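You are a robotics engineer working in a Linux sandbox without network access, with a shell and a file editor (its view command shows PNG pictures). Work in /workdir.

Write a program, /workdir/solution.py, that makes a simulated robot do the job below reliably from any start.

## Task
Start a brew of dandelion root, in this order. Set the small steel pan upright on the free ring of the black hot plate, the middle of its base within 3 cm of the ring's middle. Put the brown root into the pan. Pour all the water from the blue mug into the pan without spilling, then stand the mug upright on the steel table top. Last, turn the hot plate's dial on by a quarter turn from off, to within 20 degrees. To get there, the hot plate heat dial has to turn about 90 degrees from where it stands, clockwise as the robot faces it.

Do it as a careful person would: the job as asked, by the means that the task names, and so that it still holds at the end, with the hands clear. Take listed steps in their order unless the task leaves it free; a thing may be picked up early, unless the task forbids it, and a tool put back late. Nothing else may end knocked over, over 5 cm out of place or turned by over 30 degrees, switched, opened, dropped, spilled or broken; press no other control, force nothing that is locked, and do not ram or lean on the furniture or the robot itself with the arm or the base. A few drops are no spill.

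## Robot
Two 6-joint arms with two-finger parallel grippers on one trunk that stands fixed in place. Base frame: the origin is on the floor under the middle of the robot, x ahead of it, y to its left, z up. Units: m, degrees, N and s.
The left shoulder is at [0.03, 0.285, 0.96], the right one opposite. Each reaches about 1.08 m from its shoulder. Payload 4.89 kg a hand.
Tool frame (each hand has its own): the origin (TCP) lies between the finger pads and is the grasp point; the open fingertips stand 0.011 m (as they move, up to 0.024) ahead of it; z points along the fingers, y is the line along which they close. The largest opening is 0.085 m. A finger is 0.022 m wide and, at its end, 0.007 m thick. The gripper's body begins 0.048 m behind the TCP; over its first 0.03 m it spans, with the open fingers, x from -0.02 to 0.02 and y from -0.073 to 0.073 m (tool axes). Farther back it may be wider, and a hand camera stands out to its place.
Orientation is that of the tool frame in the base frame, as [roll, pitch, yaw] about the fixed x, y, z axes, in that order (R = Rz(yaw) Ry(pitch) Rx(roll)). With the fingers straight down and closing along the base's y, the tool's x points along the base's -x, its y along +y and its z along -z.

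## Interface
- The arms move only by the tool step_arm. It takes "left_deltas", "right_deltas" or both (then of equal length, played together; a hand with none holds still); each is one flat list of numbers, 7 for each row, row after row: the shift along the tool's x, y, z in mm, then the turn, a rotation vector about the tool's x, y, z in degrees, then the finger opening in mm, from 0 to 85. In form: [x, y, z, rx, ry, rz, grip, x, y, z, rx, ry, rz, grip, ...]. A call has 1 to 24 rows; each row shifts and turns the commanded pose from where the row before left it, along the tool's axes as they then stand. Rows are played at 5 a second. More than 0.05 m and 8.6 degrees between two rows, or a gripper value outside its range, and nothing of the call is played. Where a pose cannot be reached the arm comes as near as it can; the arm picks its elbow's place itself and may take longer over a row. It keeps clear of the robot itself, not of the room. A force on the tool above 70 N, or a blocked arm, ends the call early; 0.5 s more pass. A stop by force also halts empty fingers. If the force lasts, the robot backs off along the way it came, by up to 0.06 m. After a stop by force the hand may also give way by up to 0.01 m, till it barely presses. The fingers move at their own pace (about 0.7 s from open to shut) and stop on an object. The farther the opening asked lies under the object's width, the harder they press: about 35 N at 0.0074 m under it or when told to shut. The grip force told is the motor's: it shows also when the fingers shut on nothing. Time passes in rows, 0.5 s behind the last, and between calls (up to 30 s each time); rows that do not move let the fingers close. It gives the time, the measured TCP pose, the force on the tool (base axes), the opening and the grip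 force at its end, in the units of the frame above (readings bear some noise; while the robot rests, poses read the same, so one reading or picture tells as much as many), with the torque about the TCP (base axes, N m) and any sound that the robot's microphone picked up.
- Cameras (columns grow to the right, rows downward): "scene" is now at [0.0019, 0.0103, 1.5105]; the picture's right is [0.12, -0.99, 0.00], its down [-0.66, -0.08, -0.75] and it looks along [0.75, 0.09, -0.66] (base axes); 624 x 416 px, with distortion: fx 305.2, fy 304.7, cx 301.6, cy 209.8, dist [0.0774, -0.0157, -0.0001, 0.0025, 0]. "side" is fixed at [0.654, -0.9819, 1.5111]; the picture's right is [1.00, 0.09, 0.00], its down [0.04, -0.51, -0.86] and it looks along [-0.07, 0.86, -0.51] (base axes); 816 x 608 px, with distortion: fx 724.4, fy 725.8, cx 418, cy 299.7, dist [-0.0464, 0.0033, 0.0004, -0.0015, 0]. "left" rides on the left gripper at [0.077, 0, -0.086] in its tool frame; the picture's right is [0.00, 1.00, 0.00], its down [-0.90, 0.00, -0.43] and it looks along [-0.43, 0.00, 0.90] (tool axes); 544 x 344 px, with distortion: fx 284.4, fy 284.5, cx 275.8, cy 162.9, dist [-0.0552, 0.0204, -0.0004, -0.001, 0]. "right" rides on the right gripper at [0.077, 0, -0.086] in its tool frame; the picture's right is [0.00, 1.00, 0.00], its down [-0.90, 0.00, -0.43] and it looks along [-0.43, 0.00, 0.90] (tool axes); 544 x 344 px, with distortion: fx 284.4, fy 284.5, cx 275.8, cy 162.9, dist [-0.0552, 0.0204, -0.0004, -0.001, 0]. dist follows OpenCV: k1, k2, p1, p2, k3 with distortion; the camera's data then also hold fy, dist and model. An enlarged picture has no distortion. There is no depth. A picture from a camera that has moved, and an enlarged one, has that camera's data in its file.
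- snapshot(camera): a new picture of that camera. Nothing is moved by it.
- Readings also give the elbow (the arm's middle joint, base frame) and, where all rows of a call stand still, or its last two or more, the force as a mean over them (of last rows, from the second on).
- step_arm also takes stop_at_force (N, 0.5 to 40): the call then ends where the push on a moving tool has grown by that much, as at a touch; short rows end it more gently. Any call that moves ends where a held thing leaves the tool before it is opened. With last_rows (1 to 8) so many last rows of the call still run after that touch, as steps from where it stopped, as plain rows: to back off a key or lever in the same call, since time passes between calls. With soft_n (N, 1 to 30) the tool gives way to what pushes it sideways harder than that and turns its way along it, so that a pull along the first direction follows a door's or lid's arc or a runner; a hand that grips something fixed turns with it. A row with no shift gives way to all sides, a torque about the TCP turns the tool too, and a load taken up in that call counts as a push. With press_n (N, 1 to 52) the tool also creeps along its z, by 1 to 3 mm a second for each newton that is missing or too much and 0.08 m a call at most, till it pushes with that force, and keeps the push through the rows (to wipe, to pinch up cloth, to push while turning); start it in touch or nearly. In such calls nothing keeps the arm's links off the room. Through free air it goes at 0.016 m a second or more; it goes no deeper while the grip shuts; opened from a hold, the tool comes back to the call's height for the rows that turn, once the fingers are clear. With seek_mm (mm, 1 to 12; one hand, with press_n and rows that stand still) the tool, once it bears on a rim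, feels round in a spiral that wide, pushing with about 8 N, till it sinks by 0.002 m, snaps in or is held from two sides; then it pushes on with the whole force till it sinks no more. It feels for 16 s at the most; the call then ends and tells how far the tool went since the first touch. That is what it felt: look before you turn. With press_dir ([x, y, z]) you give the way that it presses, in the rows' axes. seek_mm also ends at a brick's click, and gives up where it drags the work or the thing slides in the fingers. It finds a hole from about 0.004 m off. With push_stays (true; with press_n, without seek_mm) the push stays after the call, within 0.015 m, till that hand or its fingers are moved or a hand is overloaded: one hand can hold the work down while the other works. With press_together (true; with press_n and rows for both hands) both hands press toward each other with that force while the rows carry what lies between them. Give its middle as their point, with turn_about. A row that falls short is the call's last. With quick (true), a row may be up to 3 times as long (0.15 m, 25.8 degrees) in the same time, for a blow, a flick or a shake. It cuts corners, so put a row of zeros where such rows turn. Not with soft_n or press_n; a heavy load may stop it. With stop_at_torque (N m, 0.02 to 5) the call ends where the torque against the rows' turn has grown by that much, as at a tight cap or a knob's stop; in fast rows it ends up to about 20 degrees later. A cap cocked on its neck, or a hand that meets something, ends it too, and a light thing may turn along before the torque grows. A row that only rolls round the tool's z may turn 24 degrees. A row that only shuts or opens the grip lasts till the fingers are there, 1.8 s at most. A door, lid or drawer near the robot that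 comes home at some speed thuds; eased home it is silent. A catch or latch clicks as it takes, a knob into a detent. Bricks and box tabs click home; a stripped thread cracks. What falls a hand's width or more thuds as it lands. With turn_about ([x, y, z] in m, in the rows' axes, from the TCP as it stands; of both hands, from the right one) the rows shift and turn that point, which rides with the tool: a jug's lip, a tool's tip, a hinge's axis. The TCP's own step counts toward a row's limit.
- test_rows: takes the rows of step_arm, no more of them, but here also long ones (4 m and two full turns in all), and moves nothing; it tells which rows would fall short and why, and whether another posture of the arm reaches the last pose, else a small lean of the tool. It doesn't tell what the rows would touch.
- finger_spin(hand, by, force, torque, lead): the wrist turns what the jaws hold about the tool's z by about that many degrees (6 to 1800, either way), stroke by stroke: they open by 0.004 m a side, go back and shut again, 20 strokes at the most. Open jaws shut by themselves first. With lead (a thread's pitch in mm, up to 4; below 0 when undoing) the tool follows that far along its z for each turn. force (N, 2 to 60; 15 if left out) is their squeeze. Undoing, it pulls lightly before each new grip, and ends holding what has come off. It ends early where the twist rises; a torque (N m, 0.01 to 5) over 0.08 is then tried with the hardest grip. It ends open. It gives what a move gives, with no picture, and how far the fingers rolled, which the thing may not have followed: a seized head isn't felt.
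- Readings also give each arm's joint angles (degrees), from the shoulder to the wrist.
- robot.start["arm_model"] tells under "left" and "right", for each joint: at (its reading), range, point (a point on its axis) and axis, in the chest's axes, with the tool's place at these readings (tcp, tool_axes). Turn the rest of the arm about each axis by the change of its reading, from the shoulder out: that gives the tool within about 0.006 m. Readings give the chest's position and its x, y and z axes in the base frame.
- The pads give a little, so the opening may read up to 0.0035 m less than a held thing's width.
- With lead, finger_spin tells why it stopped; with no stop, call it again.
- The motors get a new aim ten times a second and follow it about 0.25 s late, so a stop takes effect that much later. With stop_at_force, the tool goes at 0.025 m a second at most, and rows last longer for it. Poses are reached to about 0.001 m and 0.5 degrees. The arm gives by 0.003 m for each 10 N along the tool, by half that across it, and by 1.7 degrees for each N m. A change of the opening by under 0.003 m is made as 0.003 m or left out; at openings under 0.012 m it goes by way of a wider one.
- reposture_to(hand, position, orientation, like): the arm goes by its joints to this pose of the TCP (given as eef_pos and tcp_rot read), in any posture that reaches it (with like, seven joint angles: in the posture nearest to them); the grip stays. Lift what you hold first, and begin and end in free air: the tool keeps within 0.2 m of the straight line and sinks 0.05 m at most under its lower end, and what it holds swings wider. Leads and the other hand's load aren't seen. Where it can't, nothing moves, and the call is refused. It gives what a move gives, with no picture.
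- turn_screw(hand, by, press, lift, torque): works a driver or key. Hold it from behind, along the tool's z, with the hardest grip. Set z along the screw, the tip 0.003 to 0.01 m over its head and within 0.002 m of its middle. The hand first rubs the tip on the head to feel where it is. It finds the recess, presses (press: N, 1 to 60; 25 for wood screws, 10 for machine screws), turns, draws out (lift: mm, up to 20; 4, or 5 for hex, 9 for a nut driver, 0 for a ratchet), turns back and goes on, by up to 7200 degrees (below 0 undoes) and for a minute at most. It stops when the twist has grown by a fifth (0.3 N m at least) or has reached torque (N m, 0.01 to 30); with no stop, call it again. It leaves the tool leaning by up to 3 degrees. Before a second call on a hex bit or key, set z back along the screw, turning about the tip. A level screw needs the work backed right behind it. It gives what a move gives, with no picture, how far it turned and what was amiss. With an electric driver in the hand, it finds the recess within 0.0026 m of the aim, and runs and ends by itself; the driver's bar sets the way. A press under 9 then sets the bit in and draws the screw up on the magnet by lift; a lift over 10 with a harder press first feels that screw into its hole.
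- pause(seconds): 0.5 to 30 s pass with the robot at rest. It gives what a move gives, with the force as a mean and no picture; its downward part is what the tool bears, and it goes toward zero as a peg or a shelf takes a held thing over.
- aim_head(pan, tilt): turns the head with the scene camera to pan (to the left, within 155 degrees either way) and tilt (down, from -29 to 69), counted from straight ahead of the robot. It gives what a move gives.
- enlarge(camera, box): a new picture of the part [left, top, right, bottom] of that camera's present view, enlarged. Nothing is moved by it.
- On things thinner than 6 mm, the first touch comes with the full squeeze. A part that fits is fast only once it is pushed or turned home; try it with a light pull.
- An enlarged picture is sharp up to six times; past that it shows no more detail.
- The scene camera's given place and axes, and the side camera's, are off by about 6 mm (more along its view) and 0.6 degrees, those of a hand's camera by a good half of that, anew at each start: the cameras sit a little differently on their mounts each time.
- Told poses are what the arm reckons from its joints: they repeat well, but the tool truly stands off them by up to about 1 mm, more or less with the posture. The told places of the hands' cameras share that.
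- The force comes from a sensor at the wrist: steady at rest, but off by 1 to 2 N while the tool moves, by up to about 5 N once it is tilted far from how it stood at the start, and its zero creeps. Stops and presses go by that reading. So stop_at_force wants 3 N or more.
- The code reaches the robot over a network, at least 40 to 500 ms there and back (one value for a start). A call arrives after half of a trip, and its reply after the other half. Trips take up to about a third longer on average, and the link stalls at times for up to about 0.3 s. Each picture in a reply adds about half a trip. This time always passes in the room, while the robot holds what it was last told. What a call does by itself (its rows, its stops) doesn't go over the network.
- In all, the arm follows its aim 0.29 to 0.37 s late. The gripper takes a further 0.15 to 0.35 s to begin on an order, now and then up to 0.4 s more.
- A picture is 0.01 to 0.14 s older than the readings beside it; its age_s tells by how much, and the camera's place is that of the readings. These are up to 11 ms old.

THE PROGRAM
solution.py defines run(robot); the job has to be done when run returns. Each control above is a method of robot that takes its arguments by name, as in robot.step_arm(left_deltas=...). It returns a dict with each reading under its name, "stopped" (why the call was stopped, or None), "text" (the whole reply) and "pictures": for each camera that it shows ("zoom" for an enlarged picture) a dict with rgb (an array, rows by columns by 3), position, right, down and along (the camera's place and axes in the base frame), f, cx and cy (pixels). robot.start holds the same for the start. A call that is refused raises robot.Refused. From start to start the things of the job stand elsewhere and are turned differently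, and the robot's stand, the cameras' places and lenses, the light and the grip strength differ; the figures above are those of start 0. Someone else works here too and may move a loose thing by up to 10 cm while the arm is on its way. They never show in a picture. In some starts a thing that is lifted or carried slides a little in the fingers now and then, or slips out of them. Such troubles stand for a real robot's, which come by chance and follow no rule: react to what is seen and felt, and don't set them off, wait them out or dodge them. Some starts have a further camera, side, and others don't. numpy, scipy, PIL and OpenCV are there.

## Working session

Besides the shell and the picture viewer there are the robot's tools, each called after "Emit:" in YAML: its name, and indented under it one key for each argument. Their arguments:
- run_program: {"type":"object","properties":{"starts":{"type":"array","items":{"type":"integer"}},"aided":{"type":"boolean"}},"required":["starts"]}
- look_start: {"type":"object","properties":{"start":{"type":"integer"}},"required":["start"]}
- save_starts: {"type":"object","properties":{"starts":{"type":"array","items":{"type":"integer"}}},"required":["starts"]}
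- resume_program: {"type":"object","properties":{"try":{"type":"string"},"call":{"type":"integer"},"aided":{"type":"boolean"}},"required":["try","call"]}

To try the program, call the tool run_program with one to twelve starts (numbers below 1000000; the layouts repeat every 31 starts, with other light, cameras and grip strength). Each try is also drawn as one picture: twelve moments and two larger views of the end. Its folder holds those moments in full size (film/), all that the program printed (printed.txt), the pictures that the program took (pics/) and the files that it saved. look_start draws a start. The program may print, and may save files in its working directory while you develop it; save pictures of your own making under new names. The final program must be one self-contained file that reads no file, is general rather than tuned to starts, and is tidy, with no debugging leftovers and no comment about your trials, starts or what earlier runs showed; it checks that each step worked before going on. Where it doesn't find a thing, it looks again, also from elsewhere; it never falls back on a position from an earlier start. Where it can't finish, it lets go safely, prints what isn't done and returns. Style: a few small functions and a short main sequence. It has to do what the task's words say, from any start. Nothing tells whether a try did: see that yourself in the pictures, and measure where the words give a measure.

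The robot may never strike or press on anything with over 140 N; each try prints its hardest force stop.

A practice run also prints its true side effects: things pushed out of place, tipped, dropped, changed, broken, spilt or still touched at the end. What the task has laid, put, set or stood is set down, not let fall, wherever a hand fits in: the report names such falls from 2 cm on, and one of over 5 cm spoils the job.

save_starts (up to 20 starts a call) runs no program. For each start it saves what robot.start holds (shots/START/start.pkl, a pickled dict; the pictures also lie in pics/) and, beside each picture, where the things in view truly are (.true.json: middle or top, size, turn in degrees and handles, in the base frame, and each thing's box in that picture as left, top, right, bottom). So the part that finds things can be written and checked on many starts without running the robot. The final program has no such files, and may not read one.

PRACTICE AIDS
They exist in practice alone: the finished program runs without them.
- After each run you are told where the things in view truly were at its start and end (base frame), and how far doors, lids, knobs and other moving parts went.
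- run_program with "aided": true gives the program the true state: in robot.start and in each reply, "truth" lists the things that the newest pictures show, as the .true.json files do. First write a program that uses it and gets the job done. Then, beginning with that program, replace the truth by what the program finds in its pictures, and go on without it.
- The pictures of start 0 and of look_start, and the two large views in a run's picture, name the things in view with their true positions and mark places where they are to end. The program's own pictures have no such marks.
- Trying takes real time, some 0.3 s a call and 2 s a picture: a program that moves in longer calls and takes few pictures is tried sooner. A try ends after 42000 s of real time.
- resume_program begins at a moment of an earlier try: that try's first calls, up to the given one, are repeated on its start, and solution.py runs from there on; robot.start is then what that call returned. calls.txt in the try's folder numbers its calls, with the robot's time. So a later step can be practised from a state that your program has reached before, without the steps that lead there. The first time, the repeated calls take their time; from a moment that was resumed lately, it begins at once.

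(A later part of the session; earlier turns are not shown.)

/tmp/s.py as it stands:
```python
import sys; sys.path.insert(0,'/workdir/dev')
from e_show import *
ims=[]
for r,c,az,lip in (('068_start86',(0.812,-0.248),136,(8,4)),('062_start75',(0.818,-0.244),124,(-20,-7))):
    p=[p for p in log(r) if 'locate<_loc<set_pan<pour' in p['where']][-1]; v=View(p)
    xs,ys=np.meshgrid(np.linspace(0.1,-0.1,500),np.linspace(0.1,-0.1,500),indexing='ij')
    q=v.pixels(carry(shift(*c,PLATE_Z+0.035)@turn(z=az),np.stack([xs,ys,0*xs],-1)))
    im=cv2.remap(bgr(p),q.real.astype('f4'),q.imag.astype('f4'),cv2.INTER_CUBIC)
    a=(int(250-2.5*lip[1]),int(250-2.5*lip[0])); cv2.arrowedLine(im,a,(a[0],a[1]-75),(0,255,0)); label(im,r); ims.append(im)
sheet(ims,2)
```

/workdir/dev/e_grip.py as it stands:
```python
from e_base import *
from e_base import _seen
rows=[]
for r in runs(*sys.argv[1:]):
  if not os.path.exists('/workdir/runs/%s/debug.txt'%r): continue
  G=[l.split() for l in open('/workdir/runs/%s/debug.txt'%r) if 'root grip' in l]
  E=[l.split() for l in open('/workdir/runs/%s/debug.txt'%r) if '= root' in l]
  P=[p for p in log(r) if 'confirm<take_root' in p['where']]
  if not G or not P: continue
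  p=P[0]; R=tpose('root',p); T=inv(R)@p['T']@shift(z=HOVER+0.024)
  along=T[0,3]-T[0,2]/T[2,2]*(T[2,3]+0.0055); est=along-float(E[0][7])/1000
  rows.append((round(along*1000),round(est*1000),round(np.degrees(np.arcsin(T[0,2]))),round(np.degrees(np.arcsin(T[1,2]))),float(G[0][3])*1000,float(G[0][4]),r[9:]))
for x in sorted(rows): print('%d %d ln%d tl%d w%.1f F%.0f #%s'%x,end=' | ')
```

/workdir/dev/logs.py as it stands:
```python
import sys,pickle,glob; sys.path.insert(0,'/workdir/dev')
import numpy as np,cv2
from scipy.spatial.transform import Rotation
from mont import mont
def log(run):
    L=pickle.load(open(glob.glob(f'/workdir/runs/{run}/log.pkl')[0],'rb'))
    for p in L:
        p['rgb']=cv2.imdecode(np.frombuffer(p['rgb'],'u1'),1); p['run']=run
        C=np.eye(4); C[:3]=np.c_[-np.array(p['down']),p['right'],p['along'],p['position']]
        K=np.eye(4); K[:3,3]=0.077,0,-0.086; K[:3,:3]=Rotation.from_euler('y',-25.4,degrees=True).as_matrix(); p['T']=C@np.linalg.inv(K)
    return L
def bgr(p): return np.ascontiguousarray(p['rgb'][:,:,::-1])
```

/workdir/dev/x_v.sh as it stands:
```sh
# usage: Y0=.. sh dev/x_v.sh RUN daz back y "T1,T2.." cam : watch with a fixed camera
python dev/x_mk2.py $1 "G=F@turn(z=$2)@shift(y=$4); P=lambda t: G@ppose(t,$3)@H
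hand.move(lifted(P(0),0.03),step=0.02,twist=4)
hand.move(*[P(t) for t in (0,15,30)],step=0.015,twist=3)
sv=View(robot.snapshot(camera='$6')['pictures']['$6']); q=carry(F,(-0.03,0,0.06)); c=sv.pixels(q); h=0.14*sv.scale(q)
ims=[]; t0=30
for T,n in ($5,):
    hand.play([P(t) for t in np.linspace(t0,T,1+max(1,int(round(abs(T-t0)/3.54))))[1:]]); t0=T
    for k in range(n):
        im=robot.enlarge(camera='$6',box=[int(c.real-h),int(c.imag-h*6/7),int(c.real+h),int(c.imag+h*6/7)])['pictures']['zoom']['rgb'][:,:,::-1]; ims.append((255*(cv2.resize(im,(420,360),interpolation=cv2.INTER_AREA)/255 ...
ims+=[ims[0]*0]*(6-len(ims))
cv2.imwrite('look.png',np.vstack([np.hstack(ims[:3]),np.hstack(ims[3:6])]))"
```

Emit:
resume_program:
  try: "094_start110"
  call: 65

```text
start 110: the program ran to its end; ended at 134 s after 11 calls; force stops 0; side effects: mug tipped; spilled 11 ml or g; mug is still touched; something was spilt; picture: runs/103_start110/film.png
truly, at the start (base frame, m): milk pan middle [0.907, 0.086, 0.949], turned 180.0 degrees; hot plate top [0.865, -0.2, 0.965], turned -90.0 degrees; dandelion root middle [0.599, -0.06, 0.908], turned -85.0 degrees; enamel mug middle [0.648, 0.373, 0.94], turned 8.0 degrees; cooking table top top [0.874, 0.15, 0.9], turned -90.0 degrees; hot plate heat dial middle [0.669, -0.28, 0.937], turned to 210.0 degrees (shut 210.0, open 0.0)
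truly, at the end (base frame, m): milk pan middle [0.862, -0.143, 1.014], turned 91.0 degrees; dandelion root middle [0.879, -0.215, 1.012], turned -110.0 degrees; pan top [0.86, -0.218, 0.97], turned 91.0 degrees; enamel mug middle [0.869, -0.257, 1.103], turned 29.0 degrees; cooking table top top [0.874, 0.15, 0.9], turned -90.0 degrees; hot plate heat dial middle [0.669, -0.28, 0.937], turned to 210.0 degrees (shut 210.0, open 0.0); hot plate middle [0.845, -0.2, 0.932], turned -90.0 degrees; hot plate cord middle [1.131, -0.136, 0.952]; hot plate plug middle [1.188, -0.12, 1.12], turned -90.0 degrees
truly, parts that move: hot plate heat dial turns from 210 (shut) to 0 (open) degrees: 210 at the start, 210 to 210 on the way, 210 at the end; kettle lid turns from 0 (shut) to 82 (open) degrees: -0 at the start, -0 to -0 on the way, -0 at the end
[0.04823649 0.02358675 0.06033893] [-0.03570874 -0.00584525  0.07221218]
```

View /workdir/runs/103_start110/look.png

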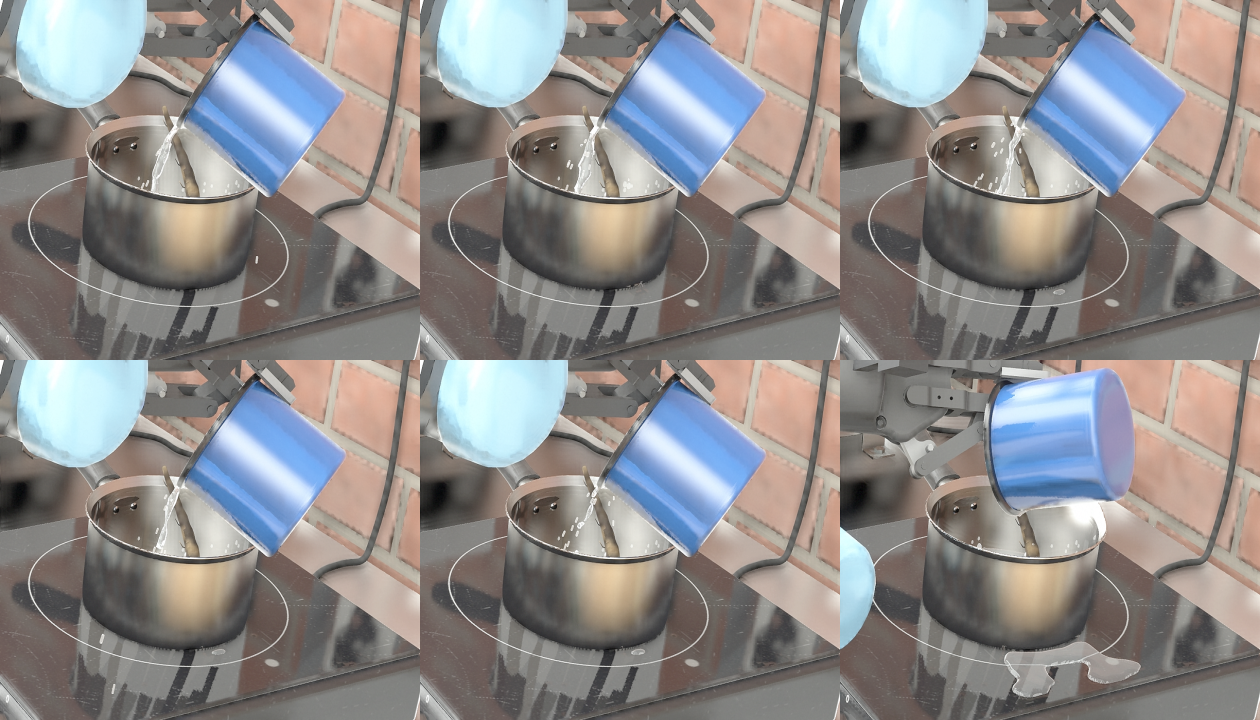

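```bash
cd /workdir && sed -i "s/^ims+=\[ims\[0\]\*0\]\*(6-len(ims))/ims+=[ims[0]*0]*(-len(ims)%3)/; s/np.vstack(\[np.hstack(ims\[:3\]),np.hstack(ims\[3:6\])\])/np.vstack([np.hstack(ims[k:k+3]) for k in range(0,len(ims),3)])/" dev/x_v.sh && Y0=0.02 sh dev/x_v.sh 094_start110 0 0.019 0.02 "(79.6,2),(115,1)" side
```

```text
resume at call 65
```

Emit:
resume_program:
  try: "094_start110"
  call: 65

```text
start 110: the program ran to its end; ended at 133 s after 8 calls; force stops 0; side effects: mug tipped; mug is still touched; picture: runs/104_start110/film.png
truly, at the start (base frame, m): milk pan middle [0.907, 0.086, 0.949], turned 180.0 degrees; hot plate top [0.865, -0.2, 0.965], turned -90.0 degrees; dandelion root middle [0.599, -0.06, 0.908], turned -85.0 degrees; enamel mug middle [0.648, 0.373, 0.94], turned 8.0 degrees; cooking table top top [0.874, 0.15, 0.9], turned -90.0 degrees; hot plate heat dial middle [0.669, -0.28, 0.937], turned to 210.0 degrees (shut 210.0, open 0.0)
truly, at the end (base frame, m): milk pan middle [0.862, -0.143, 1.014], turned 91.0 degrees; dandelion root middle [0.879, -0.215, 1.012], turned -110.0 degrees; pan top [0.86, -0.218, 0.97], turned 91.0 degrees; enamel mug middle [0.869, -0.257, 1.103], turned 29.0 degrees; cooking table top top [0.874, 0.15, 0.9], turned -90.0 degrees; hot plate heat dial middle [0.669, -0.28, 0.937], turned to 210.0 degrees (shut 210.0, open 0.0); hot plate middle [0.845, -0.2, 0.932], turned -90.0 degrees; hot plate cord middle [1.131, -0.136, 0.952]; hot plate plug middle [1.188, -0.12, 1.12], turned -90.0 degrees
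truly, parts that move: hot plate heat dial turns from 210 (shut) to 0 (open) degrees: 210 at the start, 210 to 210 on the way, 210 at the end; kettle lid turns from 0 (shut) to 82 (open) degrees: -0 at the start, -0 to -0 on the way, -0 at the end
[0.04823649 0.02358675 0.06033893] [-0.03570874 -0.00584525  0.07221218]
```

View /workdir/runs/104_start110/look.png

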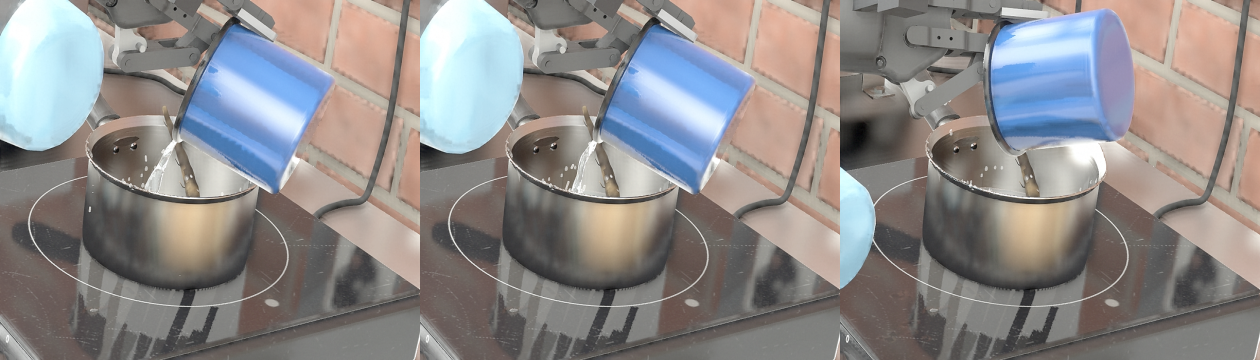

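```bash
cd /workdir && Y0=0.02 sh dev/x_v.sh 094_start110 0 0.019 0.02 "(86.6,2),(115,1)" side
```

```text
resume at call 65
```

Emit:
resume_program:
  try: "094_start110"
  call: 65

```text
start 110: the program ran to its end; ended at 133 s after 8 calls; force stops 0; side effects: mug tipped; mug is still touched; picture: runs/105_start110/film.png
truly, at the start (base frame, m): milk pan middle [0.907, 0.086, 0.949], turned 180.0 degrees; hot plate top [0.865, -0.2, 0.965], turned -90.0 degrees; dandelion root middle [0.599, -0.06, 0.908], turned -85.0 degrees; enamel mug middle [0.648, 0.373, 0.94], turned 8.0 degrees; cooking table top top [0.874, 0.15, 0.9], turned -90.0 degrees; hot plate heat dial middle [0.669, -0.28, 0.937], turned to 210.0 degrees (shut 210.0, open 0.0)
truly, at the end (base frame, m): milk pan middle [0.862, -0.143, 1.014], turned 91.0 degrees; dandelion root middle [0.879, -0.215, 1.012], turned -110.0 degrees; pan top [0.86, -0.218, 0.97], turned 91.0 degrees; enamel mug middle [0.869, -0.257, 1.103], turned 30.0 degrees; cooking table top top [0.874, 0.15, 0.9], turned -90.0 degrees; hot plate heat dial middle [0.669, -0.28, 0.937], turned to 210.0 degrees (shut 210.0, open 0.0); hot plate middle [0.845, -0.2, 0.932], turned -90.0 degrees; hot plate cord middle [1.131, -0.136, 0.952]; hot plate plug middle [1.188, -0.12, 1.12], turned -90.0 degrees
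truly, parts that move: hot plate heat dial turns from 210 (shut) to 0 (open) degrees: 210 at the start, 210 to 210 on the way, 210 at the end; kettle lid turns from 0 (shut) to 82 (open) degrees: -0 at the start, -0 to -0 on the way, -0 at the end
[0.04823649 0.02358675 0.06033893] [-0.03570874 -0.00584525  0.07221218]
```

View /workdir/runs/105_start110/look.png

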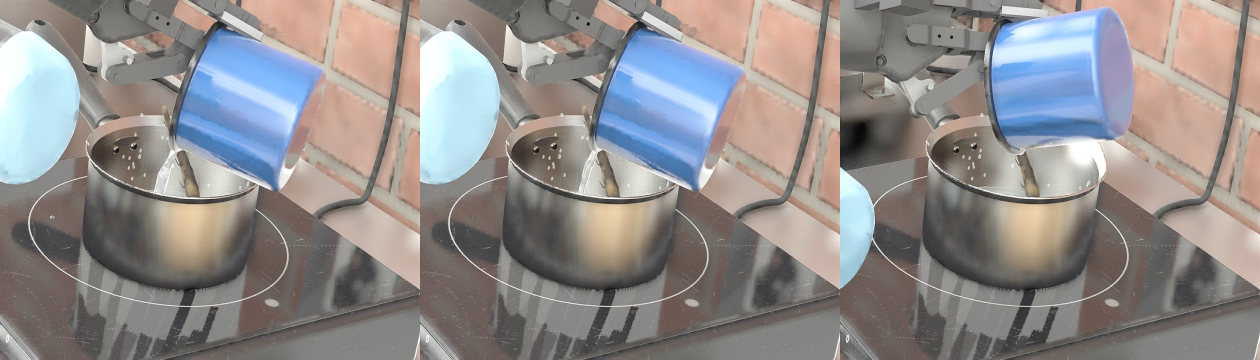

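```bash
cd /workdir && ls runs/102_start110/pics | grep png; python - <<'E'
import cv2,glob,numpy as np
f=sorted(glob.glob('/workdir/runs/102_start110/pics/*zoom*.png')); print(f)
g=sorted(glob.glob('/workdir/runs/105_start110/pics/*zoom*.png'))
a=cv2.imread(f[0]); b=cv2.imread(g[0]); print(a.shape)
h,w=a.shape[:2]
im=np.hstack([x[int(h*.25):int(h*.95),int(w*.15):int(w*.78)] for x in(a,b)])
im=cv2.resize(im,None,fx=1200/im.shape[1],fy=1200/im.shape[1],interpolation=cv2.INTER_CUBIC)
cv2.imwrite('/workdir/dev/m1.jpg',(255*(im/255.)**0.7).astype('u1'))
E
```

```text
088_side.png
090_zoom.png
091_zoom.png
092_zoom.png
093_zoom.png
096_zoom.png
097_zoom.png
['/workdir/runs/102_start110/pics/090_zoom.png', '/workdir/runs/102_start110/pics/091_zoom.png', '/workdir/runs/102_start110/pics/092_zoom.png', '/workdir/runs/102_start110/pics/093_zoom.png', '/workdir/runs/102_start110/pics/096_zoom.png', '/workdir/runs/102_start110/pics/097_zoom.png']
(606, 816, 3)
```

View /workdir/dev/m1.jpg

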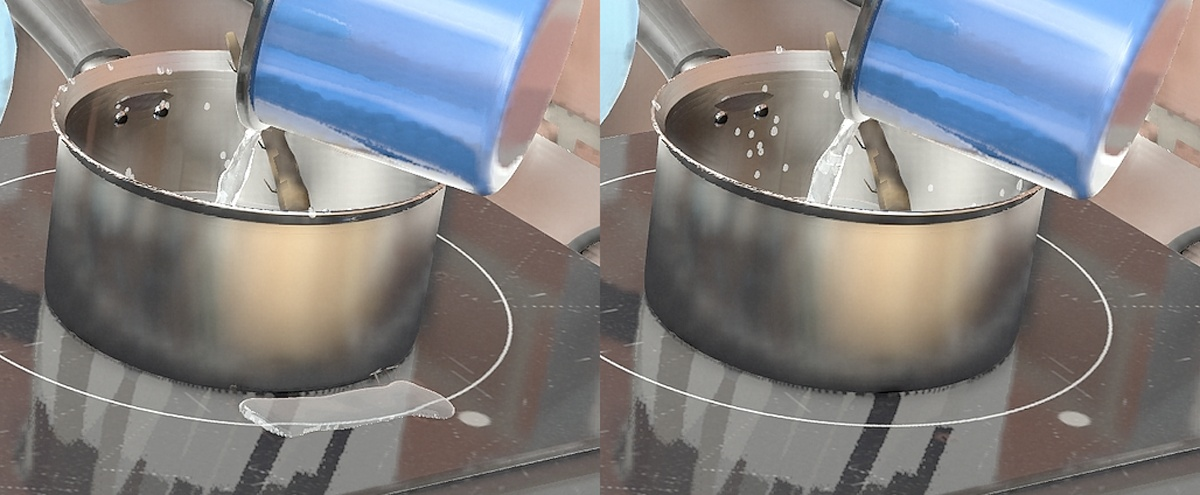

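```bash
cd /workdir && Y0=-0.025 sh dev/x_v.sh 079_start90 0 0.019 -0.025 "(83,2),(115,1)" side
```

```text
resume at call 66
```

Emit:
resume_program:
  try: "079_start90"
  call: 66

```text
start 90: the program ran to its end; ended at 167 s after 8 calls; force stops 0; side effects: mug tipped; spilled 20 ml or g; mug is still touched; something was spilt; picture: runs/106_start90/film.png
truly, at the start (base frame, m): milk pan middle [0.922, -0.019, 0.949], turned 180.0 degrees; hot plate top [0.865, -0.25, 0.965], turned -90.0 degrees; dandelion root middle [0.731, -0.01, 0.908], turned -90.0 degrees; enamel mug middle [0.63, 0.23, 0.94], turned -101.0 degrees; cooking table top top [0.874, 0.1, 0.9], turned -90.0 degrees; hot plate heat dial middle [0.669, -0.33, 0.937], turned to 210.0 degrees (shut 210.0, open 0.0); mini oven temperature dial middle [0.733, 0.219, 1.092], turned to -0.0 degrees (shut 0.0, open 270.0)
truly, at the end (base frame, m): milk pan middle [0.826, -0.316, 1.014], turned -118.0 degrees; dandelion root middle [0.852, -0.247, 1.01], turned -90.0 degrees; enamel mug middle [0.889, -0.278, 1.116], turned -160.0 degrees; cooking table top top [0.874, 0.1, 0.9], turned -90.0 degrees; hot plate heat dial middle [0.669, -0.33, 0.937], turned to 210.0 degrees (shut 210.0, open 0.0); hot plate middle [0.845, -0.25, 0.932], turned -90.0 degrees; hot plate plug middle [1.188, -0.17, 1.12], turned -90.0 degrees; hot plate cord middle [1.131, -0.186, 0.952]; mini oven plug middle [1.188, 0.06, 1.12], turned -90.0 degrees
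truly, parts that move: hot plate heat dial turns from 210 (shut) to 0 (open) degrees: 210 at the start, 210 to 210 on the way, 210 at the end; mini oven temperature dial turns from 0 (shut) to 270 (open) degrees: -0 at the start, -0 to -0 on the way, -0 at the end; mini oven timer dial turns from 0 (shut) to 270 (open) degrees: -0 at the start, -0 to -0 on the way, -0 at the end; mini oven door turns from 0 (shut) to 88 (open) degrees: -0 at the start, -0 to -0 on the way, -0 at the end; kettle lid turns from 0 (shut) to 82 (open) degrees: -0 at the start, -0 to -0 on the way, -0 at the end
[0.04714129 0.0284983  0.06118871] [-0.03734529 -0.00620086  0.07311218]
```

View /workdir/runs/106_start90/look.png

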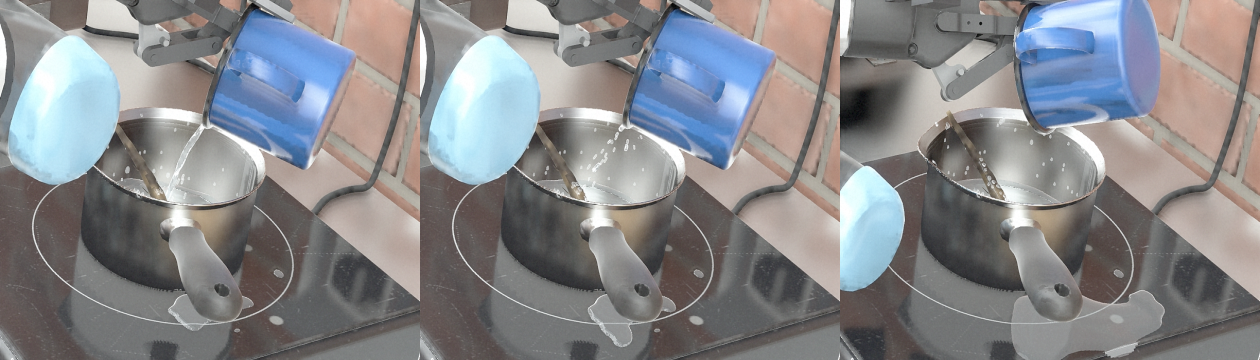

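```bash
cd /workdir && grep -n "def pour_pose" -A8 runs/068_start78/solution.py; grep -n "^POUR\|^LIP\|^STROKE" runs/068_start78/solution.py; grep -n "def root_pose" -A4 runs/068_start78/solution.py;  grep -n "def root_pose" -A4 runs/079_start90/solution.py; grep -h "truth dandelion" runs/0[67][289]_*/debug.txt | grep -v add_root | head -20
```

```text
356:def pour_pose(tilt):
357-    """The mug in the pan's frame, x toward its lip: tilted with the lip as low over the pan as the mug's foot allows."""
358-    rise = 0.02 + MUG.height * max(0.0, np.cos(np.radians(tilt)))
359-    return shift(-0.009, 0, PAN.height + rise) @ turn(y=tilt) @ shift(-MUG.rim, 0, -MUG.height)
360-
361-
362-STROKE = 24  # the water runs in the last so many poses of a pour: in one brisk go, as a slow stream dribbles
363-POUR = np.array([lifted(pour_pose(0), 0.03), *map(pour_pose, [0, 15, *np.linspace(30, 115, STROKE + 1)])])
364-
362:STROKE = 24  # the water runs in the last so many poses of a pour: in one brisk go, as a slow stream dribbles
363:POUR = np.array([lifted(pour_pose(0), 0.03), *map(pour_pose, [0, 15, *np.linspace(30, 115, STROKE + 1)])])
323:def root_pose(pan, azimuth, aside):
324-    """The root aslant in the pan, its x toward the lower end."""
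325-    return pan @ turn(z=azimuth) @ shift(-0.002, aside, 0.047) @ turn(y=ROOT_SLOPE)
326-
327-
324:def root_pose(pan, azimuth, aside):
325-    """The root aslant in the pan, its x toward the lower end."""
326-    return pan @ turn(z=azimuth) @ shift(-0.002, aside, 0.047) @ turn(y=ROOT_SLOPE)
327-
328-
      truth dandelion root (0.812, -0.195, 1.004, -86, 97) at play<move<pour_water
      truth dandelion root (0.815, -0.246, 1.004, -149, 91) at play<move<pour_water
      truth dandelion root (0.864, -0.198, 1.004, -89, 90) at play<move<pour_water
      truth dandelion root (0.467, -0.752, 1.006, 18, 64) at play<move<twist_dial<turn_dial
      truth dandelion root (0.861, -0.211, 1.004, 127, 90) at play<move<pour_water
      truth dandelion root (0.875, -0.196, 1.006, -114, 74) at play<move<pour_water
      truth dandelion root (0.814, -0.197, 1.005, -60, 74) at play<move<pour_water
      truth dandelion root (0.814, -0.145, 1.005, -82, 90) at play<move<pour_water
      truth dandelion root (0.866, -0.246, 1.003, 127, 90) at play<move<pour_water
      truth dandelion root (0.816, -0.251, 1.004, 121, 90) at play<move<pour_water
      truth dandelion root (0.633, -0.165, 1.14, -100, 3) at play<let_go
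      truth dandelion root (0.634, -0.164, 0.938, -100, 3) at play<let_go
      truth dandelion root (0.634, -0.163, 0.908, -100, 3) at play<feel<let_go
      truth dandelion root (0.634, -0.163, 0.908, -100, 0) at play<squeeze<let_go
```

```bash
cd /workdir && Y0=0.02 sh dev/x_v.sh 094_start110 0 0.009 0.0 "(76,2),(115,1)" side
```

```text
resume at call 65
```

Emit:
resume_program:
  try: "094_start110"
  call: 65

```text
start 110: the program ran to its end; ended at 133 s after 8 calls; force stops 0; side effects: mug tipped; mug is still touched; picture: runs/107_start110/film.png
truly, at the start (base frame, m): milk pan middle [0.907, 0.086, 0.949], turned 180.0 degrees; hot plate top [0.865, -0.2, 0.965], turned -90.0 degrees; dandelion root middle [0.599, -0.06, 0.908], turned -85.0 degrees; enamel mug middle [0.648, 0.373, 0.94], turned 8.0 degrees; cooking table top top [0.874, 0.15, 0.9], turned -90.0 degrees; hot plate heat dial middle [0.669, -0.28, 0.937], turned to 210.0 degrees (shut 210.0, open 0.0)
truly, at the end (base frame, m): milk pan middle [0.862, -0.143, 1.014], turned 91.0 degrees; hot plate top [0.865, -0.2, 0.965], turned -90.0 degrees; dandelion root middle [0.879, -0.215, 1.012], turned -110.0 degrees; pan top [0.86, -0.218, 0.97], turned 91.0 degrees; enamel mug middle [0.882, -0.237, 1.102], turned 29.0 degrees; cooking table top top [0.874, 0.15, 0.9], turned -90.0 degrees; hot plate heat dial middle [0.669, -0.28, 0.937], turned to 210.0 degrees (shut 210.0, open 0.0); hot plate middle [0.845, -0.2, 0.932], turned -90.0 degrees; hot plate plug middle [1.188, -0.12, 1.12], turned -90.0 degrees; hot plate cord middle [1.131, -0.136, 0.952]; mini oven plug middle [1.188, 0.11, 1.12], turned -90.0 degrees
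truly, parts that move: hot plate heat dial turns from 210 (shut) to 0 (open) degrees: 210 at the start, 210 to 210 on the way, 210 at the end; kettle lid turns from 0 (shut) to 82 (open) degrees: -0 at the start, -0 to -0 on the way, -0 at the end
[0.04823649 0.02358675 0.06033893] [-0.03570874 -0.00584525  0.07221218]
```

View /workdir/runs/107_start110/look.png

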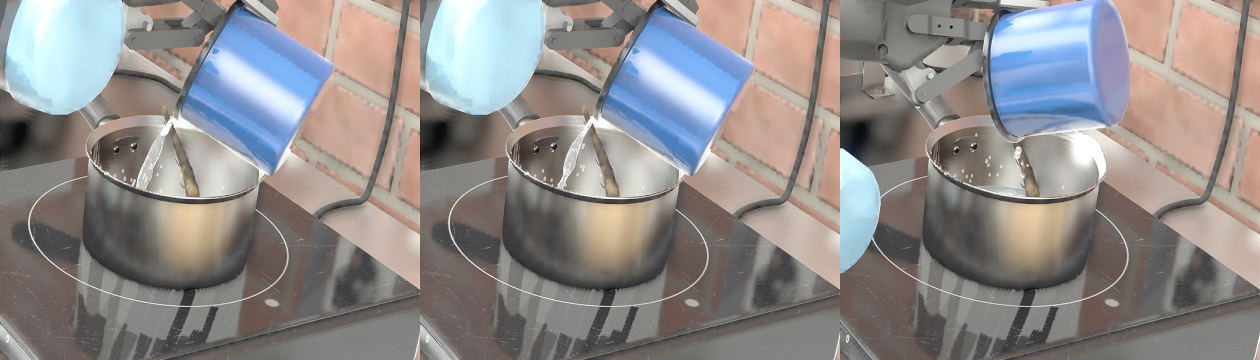

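```bash
cd /workdir && cat > solution.py <<'E'
def run(robot):
    r=robot.pause(seconds=0.5); print(r['right_grip_width'],r['right_finger_force'],r['right_force'])
E
python - <<'E'
import sys; sys.path.insert(0,'/workdir/dev')
from e_base import *
print([(p['call'],p['where'][:28]) for p in log('094_start105') if 25<p['call']<55])
E
```

```text
[(27, 'view<views<locate<_loc<set_p'), (29, 'view<views<root_is_in_pan<ad'), (31, 'view<views<guesses<locate<_l'), (33, 'view<views<locate<_loc<add_r'), (35, 'view<confirm<take_root<add_r'), (43, 'view<confirm<add_root'), (49, 'view<views<root_is_in_pan<ad'), (51, 'view<views<locate<_loc<set_p'), (53, 'view<views<locate<_loc<take_')]
```

Emit:
resume_program:
  try: "094_start105"
  call: 40

```text
start 105: the program ran to its end; ended at 85 s after 1 calls; force stops 0; side effects: root broken; root is still touched; picture: runs/108_start105/film.png
truly, at the start (base frame, m): milk pan middle [0.806, 0.16, 0.949], turned 180.0 degrees; hot plate top [0.815, -0.15, 0.965], turned -90.0 degrees; dandelion root middle [0.586, -0.144, 0.908], turned 85.0 degrees; enamel mug middle [0.583, 0.103, 0.94], turned 0.0 degrees; cooking table top top [0.824, 0.2, 0.9], turned -90.0 degrees; hot plate heat dial middle [0.619, -0.23, 0.937], turned to 210.0 degrees (shut 210.0, open 0.0); mini oven temperature dial middle [0.683, 0.318, 1.092], turned to -0.0 degrees (shut 0.0, open 270.0); mini oven timer dial middle [0.683, 0.318, 0.994], turned to -0.0 degrees (shut 0.0, open 270.0)
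truly, at the end (base frame, m): milk pan middle [0.809, -0.076, 1.014], turned 96.0 degrees; hot plate top [0.815, -0.15, 0.965], turned -90.0 degrees; dandelion root middle [0.587, -0.144, 0.908], turned 88.0 degrees; pan top [0.813, -0.151, 0.97], turned 96.0 degrees; enamel mug middle [0.583, 0.103, 0.94], turned 0.0 degrees; cooking table top top [0.824, 0.2, 0.9], turned -90.0 degrees; hot plate heat dial middle [0.619, -0.23, 0.937], turned to 210.0 degrees (shut 210.0, open 0.0); hot plate middle [0.795, -0.15, 0.932], turned -90.0 degrees; mini oven timer dial middle [0.683, 0.318, 0.994], turned to -0.0 degrees (shut 0.0, open 270.0)
truly, parts that move: hot plate heat dial turns from 210 (shut) to 0 (open) degrees: 210 at the start, 210 to 210 on the way, 210 at the end; mini oven temperature dial turns from 0 (shut) to 270 (open) degrees: -0 at the start, -0 to -0 on the way, -0 at the end; mini oven timer dial turns from 0 (shut) to 270 (open) degrees: -0 at the start, -0 to -0 on the way, -0 at the end
0.0116 20.4 [-1.0, 0.4, 1.6]
```

```bash
cd /workdir && cat > solution.py <<'E'
def run(robot):
    r=robot.step_arm(right_deltas=[0,0,0,0,0,0,8.6]); print(r['right_grip_width'],r['right_finger_force'],r['right_force'])
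    r=robot.pause(seconds=0.5); print(r['right_grip_width'],r['right_finger_force'],r['right_force'])
E
grep -h "root grip" runs/0[6-9]*/debug.txt | awk '{printf "%.1f/%d/%s ", $4*1000,$5,($6=="@"?"":$6)}'; echo; python dev/e_grip.py '062*' '068*' '079*'; grep -n "hand.squeeze(ROOT\|hand.squeeze([0-9.]*)$\|ROOT_GRIP =" runs/062_start66/solution.py runs/068_start78/solution.py runs/079_start90/solution.py
```

```text
10.3/17/ 12.4/18/ 10.4/13/ 10.9/22/ 9.5/25/ 10.7/14/ 10.1/20/ 10.8/20/ 9.2/6/ 10.4/18/ 11.2/19/ 10.8/12/ 10.9/16/ 10.4/12/ 11.1/14/ 11.2/12/ 10.7/9/ 10.9/16/ 10.8/19/ 10.4/14/ 10.0/21/ 10.4/16/ 10.4/9/ 11.6/16/ 10.6/11/ 10.8/12/ 10.4/13/ 12.3/19/ 10.5/18/ 10.7/18/ 10.8/15/ 10.9/15/ 10.4/15/ 10.9/13/ 11.2/18/ 11.5/19/ 10.2/15/ 12.5/13/7.47 10.5/11/6.52 12.0/18/8.43 10.5/17/6.52 11.6/21/7.44 9.9/24/6.0 10.4/17/6.52 10.4/10/6.52 11.6/17/6.49 10.4/15/6.52 13.2/12/8.43 10.4/12/6.52 12.1/18/6.95 
13 17 ln20 tl0 w10.4 F13 #79 | 14 17 ln20 tl0 w10.5 F19 #92 | 14 17 ln20 tl1 w10.4 F14 #85 | 15 15 ln20 tl-1 w10.4 F13 #90 | 16 15 ln20 tl1 w10.1 F21 #72 | 16 16 ln20 tl0 w10.6 F11 #100 | 16 16 ln20 tl0 w10.9 F13 #97 | 16 17 ln20 tl0 w10.4 F16 #87 | 17 16 ln20 tl0 w10.7 F9 #82 | 17 17 ln20 tl0 w10.4 F14 #68 | 18 17 ln10 tl0 w11.1 F14 #80 | 18 17 ln20 tl0 w10.0 F22 #86 | 18 18 ln20 tl1 w10.2 F15 #99 | 18 19 ln20 tl0 w10.4 F15 #96 | 19 16 ln20 tl0 w10.8 F12 #77 | 19 16 ln20 tl0 w10.9 F16 #95 | 19 18 ln20 tl0 w10.8 F20 #73 | 19 19 ln20 tl-13 w9.2 F6 #74 | 20 16 ln20 tl0 w10.9 F22 #69 | 20 17 ln20 tl8 w9.5 F25 #70 | 20 18 ln20 tl0 w10.3 F18 #66 | 20 19 ln20 tl8 w10.4 F9 #88 | 21 16 ln10 tl0 w11.2 F20 #76 | 21 16 ln20 tl0 w10.4 F19 #75 | 21 17 ln20 tl0 w10.8 F15 #94 | 21 17 ln20 tl0 w10.9 F16 #78 | 21 18 ln20 tl0 w10.7 F15 #71 | 22 16 ln10 tl1 w11.6 F16 #89 | 22 18 ln20 tl0 w10.7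 F18 #93 | 22 18 ln20 tl0 w10.8 F13 #101 | 23 17 ln20 tl0 w10.8 F19 #84 | 24 17 ln20 tl0 w11.2 F13 #81 | 31 34 ln0 tl0 w10.9 F16 #83 | 34 33 ln-10 tl0 w12.3 F19 #91 | 35 36 ln0 tl8 w11.2 F19 #98 | 35 36 ln0 tl8 w12.4 F19 #67 | runs/062_start66/solution.py:862:        hand.squeeze(0)
runs/062_start66/solution.py:963:    hand.squeeze(22)
runs/062_start66/solution.py:1045:        hand.squeeze(48)
runs/068_start78/solution.py:865:        hand.squeeze(0)
runs/068_start78/solution.py:966:    hand.squeeze(22)
runs/068_start78/solution.py:1048:        hand.squeeze(48)
runs/079_start90/solution.py:883:        hand.squeeze(0)
runs/079_start90/solution.py:984:    hand.squeeze(22)
runs/079_start90/solution.py:1067:        hand.squeeze(48)
```

Emit:
resume_program:
  try: "094_start105"
  call: 39

```text
start 105: the program ran to its end; ended at 86 s after 2 calls; force stops 0; side effects: root is still touched; picture: runs/109_start105/film.png
truly, at the start (base frame, m): milk pan middle [0.806, 0.16, 0.949], turned 180.0 degrees; hot plate top [0.815, -0.15, 0.965], turned -90.0 degrees; dandelion root middle [0.586, -0.144, 0.908], turned 85.0 degrees; enamel mug middle [0.583, 0.103, 0.94], turned 0.0 degrees; cooking table top top [0.824, 0.2, 0.9], turned -90.0 degrees; hot plate heat dial middle [0.619, -0.23, 0.937], turned to 210.0 degrees (shut 210.0, open 0.0); mini oven temperature dial middle [0.683, 0.318, 1.092], turned to -0.0 degrees (shut 0.0, open 270.0); mini oven timer dial middle [0.683, 0.318, 0.994], turned to -0.0 degrees (shut 0.0, open 270.0)
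truly, at the end (base frame, m): milk pan middle [0.809, -0.076, 1.014], turned 96.0 degrees; hot plate top [0.815, -0.15, 0.965], turned -90.0 degrees; dandelion root middle [0.587, -0.144, 0.908], turned 88.0 degrees; pan top [0.813, -0.151, 0.97], turned 96.0 degrees; enamel mug middle [0.583, 0.103, 0.94], turned 0.0 degrees; cooking table top top [0.824, 0.2, 0.9], turned -90.0 degrees; hot plate heat dial middle [0.619, -0.23, 0.937], turned to 210.0 degrees (shut 210.0, open 0.0); hot plate middle [0.795, -0.15, 0.932], turned -90.0 degrees; mini oven timer dial middle [0.683, 0.318, 0.994], turned to -0.0 degrees (shut 0.0, open 270.0)
truly, parts that move: hot plate heat dial turns from 210 (shut) to 0 (open) degrees: 210 at the start, 210 to 210 on the way, 210 at the end; mini oven temperature dial turns from 0 (shut) to 270 (open) degrees: -0 at the start, -0 to -0 on the way, -0 at the end; mini oven timer dial turns from 0 (shut) to 270 (open) degrees: -0 at the start, -0 to -0 on the way, -0 at the end
0.0125 17.7 [-1.5, 0.6, 2.2]
0.0125 16.6 [-1.5, 0.6, 1.9]
```

```bash
cd /workdir && cat > solution.py <<'E'
def run(robot):
    def g(a):
        r=robot.step_arm(right_deltas=[0,0,0,0,0,0,a]); return '%.1f/%.0f'%(r['right_grip_width']*1000,r['right_finger_force'])
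    def p():
        r=robot.pause(seconds=2); return '%.1f/%.0f'%(r['right_grip_width']*1000,r['right_finger_force'])
    for a in (16,15,14,13.5,13,12.5,12,11.5,11,10.5,10,9.5,9,8.5):
        print(a,g(a),p(),g(26),end=' | ')
E
```

```text
(no output)
```

Emit:
resume_program:
  try: "094_start105"
  call: 39

```text
start 105: the program ran to its end; ended at 163 s after 42 calls; force stops 0; side effects: root broken; picture: runs/110_start105/film.png
truly, at the start (base frame, m): milk pan middle [0.806, 0.16, 0.949], turned 180.0 degrees; hot plate top [0.815, -0.15, 0.965], turned -90.0 degrees; dandelion root middle [0.586, -0.144, 0.908], turned 85.0 degrees; enamel mug middle [0.583, 0.103, 0.94], turned 0.0 degrees; cooking table top top [0.824, 0.2, 0.9], turned -90.0 degrees; hot plate heat dial middle [0.619, -0.23, 0.937], turned to 210.0 degrees (shut 210.0, open 0.0); mini oven temperature dial middle [0.683, 0.318, 1.092], turned to -0.0 degrees (shut 0.0, open 270.0); mini oven timer dial middle [0.683, 0.318, 0.994], turned to -0.0 degrees (shut 0.0, open 270.0)
truly, at the end (base frame, m): milk pan middle [0.809, -0.076, 1.014], turned 96.0 degrees; dandelion root middle [0.587, -0.144, 0.908], turned 89.0 degrees; enamel mug middle [0.583, 0.103, 0.94], turned 0.0 degrees; cooking table top top [0.824, 0.2, 0.9], turned -90.0 degrees; hot plate heat dial middle [0.619, -0.23, 0.937], turned to 210.0 degrees (shut 210.0, open 0.0); hot plate middle [0.795, -0.15, 0.932], turned -90.0 degrees; mini oven timer dial middle [0.683, 0.318, 0.994], turned to -0.0 degrees (shut 0.0, open 270.0)
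truly, parts that move: hot plate heat dial turns from 210 (shut) to 0 (open) degrees: 210 at the start, 210 to 210 on the way, 210 at the end; mini oven temperature dial turns from 0 (shut) to 270 (open) degrees: -0 at the start, -0 to -0 on the way, -0 at the end; mini oven timer dial turns from 0 (shut) to 270 (open) degrees: -0 at the start, -0 to -0 on the way, -0 at the end
16 16.0/0 16.0/0 26.0/0 | 15 15.3/0 15.3/0 26.0/0 | 14 14.0/0 14.0/0 26.0/0 | 13.5 14.0/2 14.0/2 25.6/0 | 13 13.6/3 13.6/3 26.5/0 | 12.5 13.6/4 13.6/4 26.5/0 | 12 11.6/0 12.0/0 26.0/0 | 11.5 12.0/0 12.0/0 26.0/0 | 11 11.2/0 11.2/0 26.0/0 | 10.5 11.2/0 11.2/0 26.0/0 | 10 10.8/2 10.8/2 26.5/0 | 9.5 10.8/5 10.8/5 26.0/0 | 9 10.4/6 10.4/6 26.0/0 | 8.5 10.4/9 10.4/9 25.6/0 |
```

```bash
cd /workdir && for r in runs/08[0-9]_start98; do echo "$r: $(cat $r/printed.txt | tr '\n' ';' | cut -c1-600)"; done; grep -n "ROOT_GRIP\|squeeze(" runs/079_start98/solution.py | head
```

```text
runs/081_start98: 0.0265 0.2 [0.2, -0.5, -0.4];
runs/082_start98: 0.0115 19.2 [1.7, 0.3, -2.2];
runs/083_start98: 0.0112 17.7 [0.4, -0.6, -0.4];
runs/084_start98: 9.5 0.0131 13.3 [0.1, -0.8, -0.6];0.0131 13.0 [0.4, -0.3, -1.2];
runs/085_start98: 6.5 0.0112 18.2 [0.4, -0.7, -0.5];0.0112 18.1 [0.5, -0.3, -0.6];
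764:    def squeeze(self, grip, **options):
883:        hand.squeeze(0)
909:        hand.squeeze(vessel.opening)
928:        hand.squeeze(max(hand.grip, 32))
963:    hand.squeeze(6.5)  # a few millimetres under its width: enough to hold it, and too little to break it
984:    hand.squeeze(22)
1061:            hand.squeeze(0, soft_n=3)
1067:        hand.squeeze(48)
```

```bash
cd /workdir && for r in $(ls -d runs/0[0-7][0-9]_* | tr '\n' ' '); do if [ -s $r/printed.txt ] && grep -qE "^[0-9.]+ 0\.01[0-9]+ [0-9.]+|grip" $r/printed.txt && [ $(wc -l < $r/solution.py) -lt 900 ]; then echo "$r: $(cat $r/printed.txt | tr '\n' ';' | cut -c1-420)"; fi; done | head -20
```

```text
runs/003_start0: dict_keys(['milk pan', 'hot plate', 'dandelion root', 'enamel mug', 'hot plate heat dial', 'mini oven temperature dial', 'mini oven timer dial']);7.45 times; it has an f, cx and cy of its own {'position': array([ 0.654 , -0.9819,  1.5111]), 'right': array([0.9963, 0.0854, 0.    ]), 'down': array([ 0.0437, -0.5102, -0.859 ]), 'along': array([-0.0734,  0.8558, -0.512 ]), 'f': 5397.6, 'cx': -41.1, 'cy': -515.8, 'age_s':
runs/014_start18: clock: 158.3;left_eef_pos: [0.3, 0.7, 1.3194];left_tcp_rot: [-179.8, 0.1, -149.8];left_force: [-0.8, -0.1, 1.2];left_torque: [0.01, -0.12, 0.0];left_grip_width: 0.0851;left_finger_force: 0.0;left_joint angles: [-70.9, -13.6, 0.0, 74.9, 61.2, 89.8, -40.7];left_elbow: [0.0342, 0.3231, 1.3729];right_eef_pos: [0.5582, -0.0534, 1.2234];right_tcp_rot: [-179.9, -15.1, -179.2];right_force: [0.1, 0.1, 0.1];right_torque: [0.0,
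runs/015_start18: clock: 164.1;left_eef_pos: [0.3, 0.6999, 1.3194];left_tcp_rot: [-179.8, 0.1, -149.8];left_force: [-0.9, -0.1, 1.5];left_torque: [0.01, -0.13, 0.0];left_grip_width: 0.0851;left_finger_force: 0.0;left_joint angles: [-70.9, -13.6, 0.0, 74.9, 61.1, 89.8, -40.7];left_elbow: [0.0342, 0.3231, 1.3729];right_eef_pos: [0.4449, 0.1674, 1.2236];right_tcp_rot: [-165.9, -43.1, -32.4];right_force: [0.5, 1.3, 1.5];right_torque: [-0.
runs/016_start18: ['right_eef_pos: [0.5661, -0.0067, 0.9281]', 'right_tcp_rot: [-180.0, -19.9, -94.7]', 'right_force: [0.9, 0.5, 0.3]', 'right_mean force: [0.79, 0.54, 0.64]', 'right_grip_width: 0.0056', 'right_finger_force: 31.2'];
runs/019_start49: ['right_eef_pos: [0.5654, -0.033, 0.9287]', 'right_tcp_rot: [179.5, 19.9, 85.4]', 'right_force: [-1.4, -0.8, -1.0]', 'right_mean force: [-1.41, -0.67, -0.97]', 'right_grip_width: 0.0148', 'right_finger_force: 1.3'];
runs/020_start49: ['right_eef_pos: [0.5653, -0.033, 0.9287]', 'right_tcp_rot: [179.5, 19.9, 85.4]', 'right_force: [-1.5, -0.8, -1.2]', 'right_mean force: [-1.38, -0.77, -0.87]', 'right_grip_width: 0.0108', 'right_finger_force: 0.2'];
```

```bash
cd /workdir && cat > solution.py <<'E'
def run(robot):
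    def g(a):
        r=robot.step_arm(right_deltas=[0,0,0,0,0,0,a]); return '%.1f/%.0f'%(r['right_grip_width']*1000,r['right_finger_force']), r['clock']
    for a in (12.6,12.6,12.6,9.5,9.5,10,10,10.5,10.5,10.5,11,11,11,11.5,11.5,11.5,12,12,12):
        t0=g(26)[1]; s,t=g(a); print(a,s,'%.1fs'%(t-t0),end=' | ')
E
```

```text
(no output)
```

Emit:
resume_program:
  try: "094_start105"
  call: 39

```text
start 105: the program ran to its end; ended at 139 s after 38 calls; force stops 0; side effects: root broken; picture: runs/111_start105/film.png
truly, at the start (base frame, m): milk pan middle [0.806, 0.16, 0.949], turned 180.0 degrees; hot plate top [0.815, -0.15, 0.965], turned -90.0 degrees; dandelion root middle [0.586, -0.144, 0.908], turned 85.0 degrees; enamel mug middle [0.583, 0.103, 0.94], turned 0.0 degrees; cooking table top top [0.824, 0.2, 0.9], turned -90.0 degrees; hot plate heat dial middle [0.619, -0.23, 0.937], turned to 210.0 degrees (shut 210.0, open 0.0); mini oven temperature dial middle [0.683, 0.318, 1.092], turned to -0.0 degrees (shut 0.0, open 270.0); mini oven timer dial middle [0.683, 0.318, 0.994], turned to -0.0 degrees (shut 0.0, open 270.0)
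truly, at the end (base frame, m): milk pan middle [0.809, -0.076, 1.014], turned 96.0 degrees; dandelion root middle [0.587, -0.144, 0.908], turned 89.0 degrees; enamel mug middle [0.583, 0.103, 0.94], turned 0.0 degrees; cooking table top top [0.824, 0.2, 0.9], turned -90.0 degrees; hot plate heat dial middle [0.619, -0.23, 0.937], turned to 210.0 degrees (shut 210.0, open 0.0); hot plate middle [0.795, -0.15, 0.932], turned -90.0 degrees; mini oven timer dial middle [0.683, 0.318, 0.994], turned to -0.0 degrees (shut 0.0, open 270.0)
truly, parts that move: hot plate heat dial turns from 210 (shut) to 0 (open) degrees: 210 at the start, 210 to 210 on the way, 210 at the end; mini oven temperature dial turns from 0 (shut) to 270 (open) degrees: -0 at the start, -0 to -0 on the way, -0 at the end; mini oven timer dial turns from 0 (shut) to 270 (open) degrees: -0 at the start, -0 to -0 on the way, -0 at the end
12.6 13.2/3 1.4s | 12.6 12.0/0 2.5s | 12.6 12.7/0 1.5s | 9.5 14.8/1 2.0s | 9.5 9.7/2 1.4s | 10 10.4/0 1.5s | 10 10.4/0 1.4s | 10.5 10.4/0 1.5s | 10.5 10.4/0 1.4s | 10.5 10.4/0 1.4s | 11 10.4/0 1.4s | 11 10.4/0 1.7s | 11 10.4/0 1.4s | 11.5 11.6/0 1.4s | 11.5 11.6/0 1.4s | 11.5 11.6/0 1.4s | 12 12.5/0 1.4s | 12 12.5/0 1.5s | 12 12.5/0 1.4s |
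```

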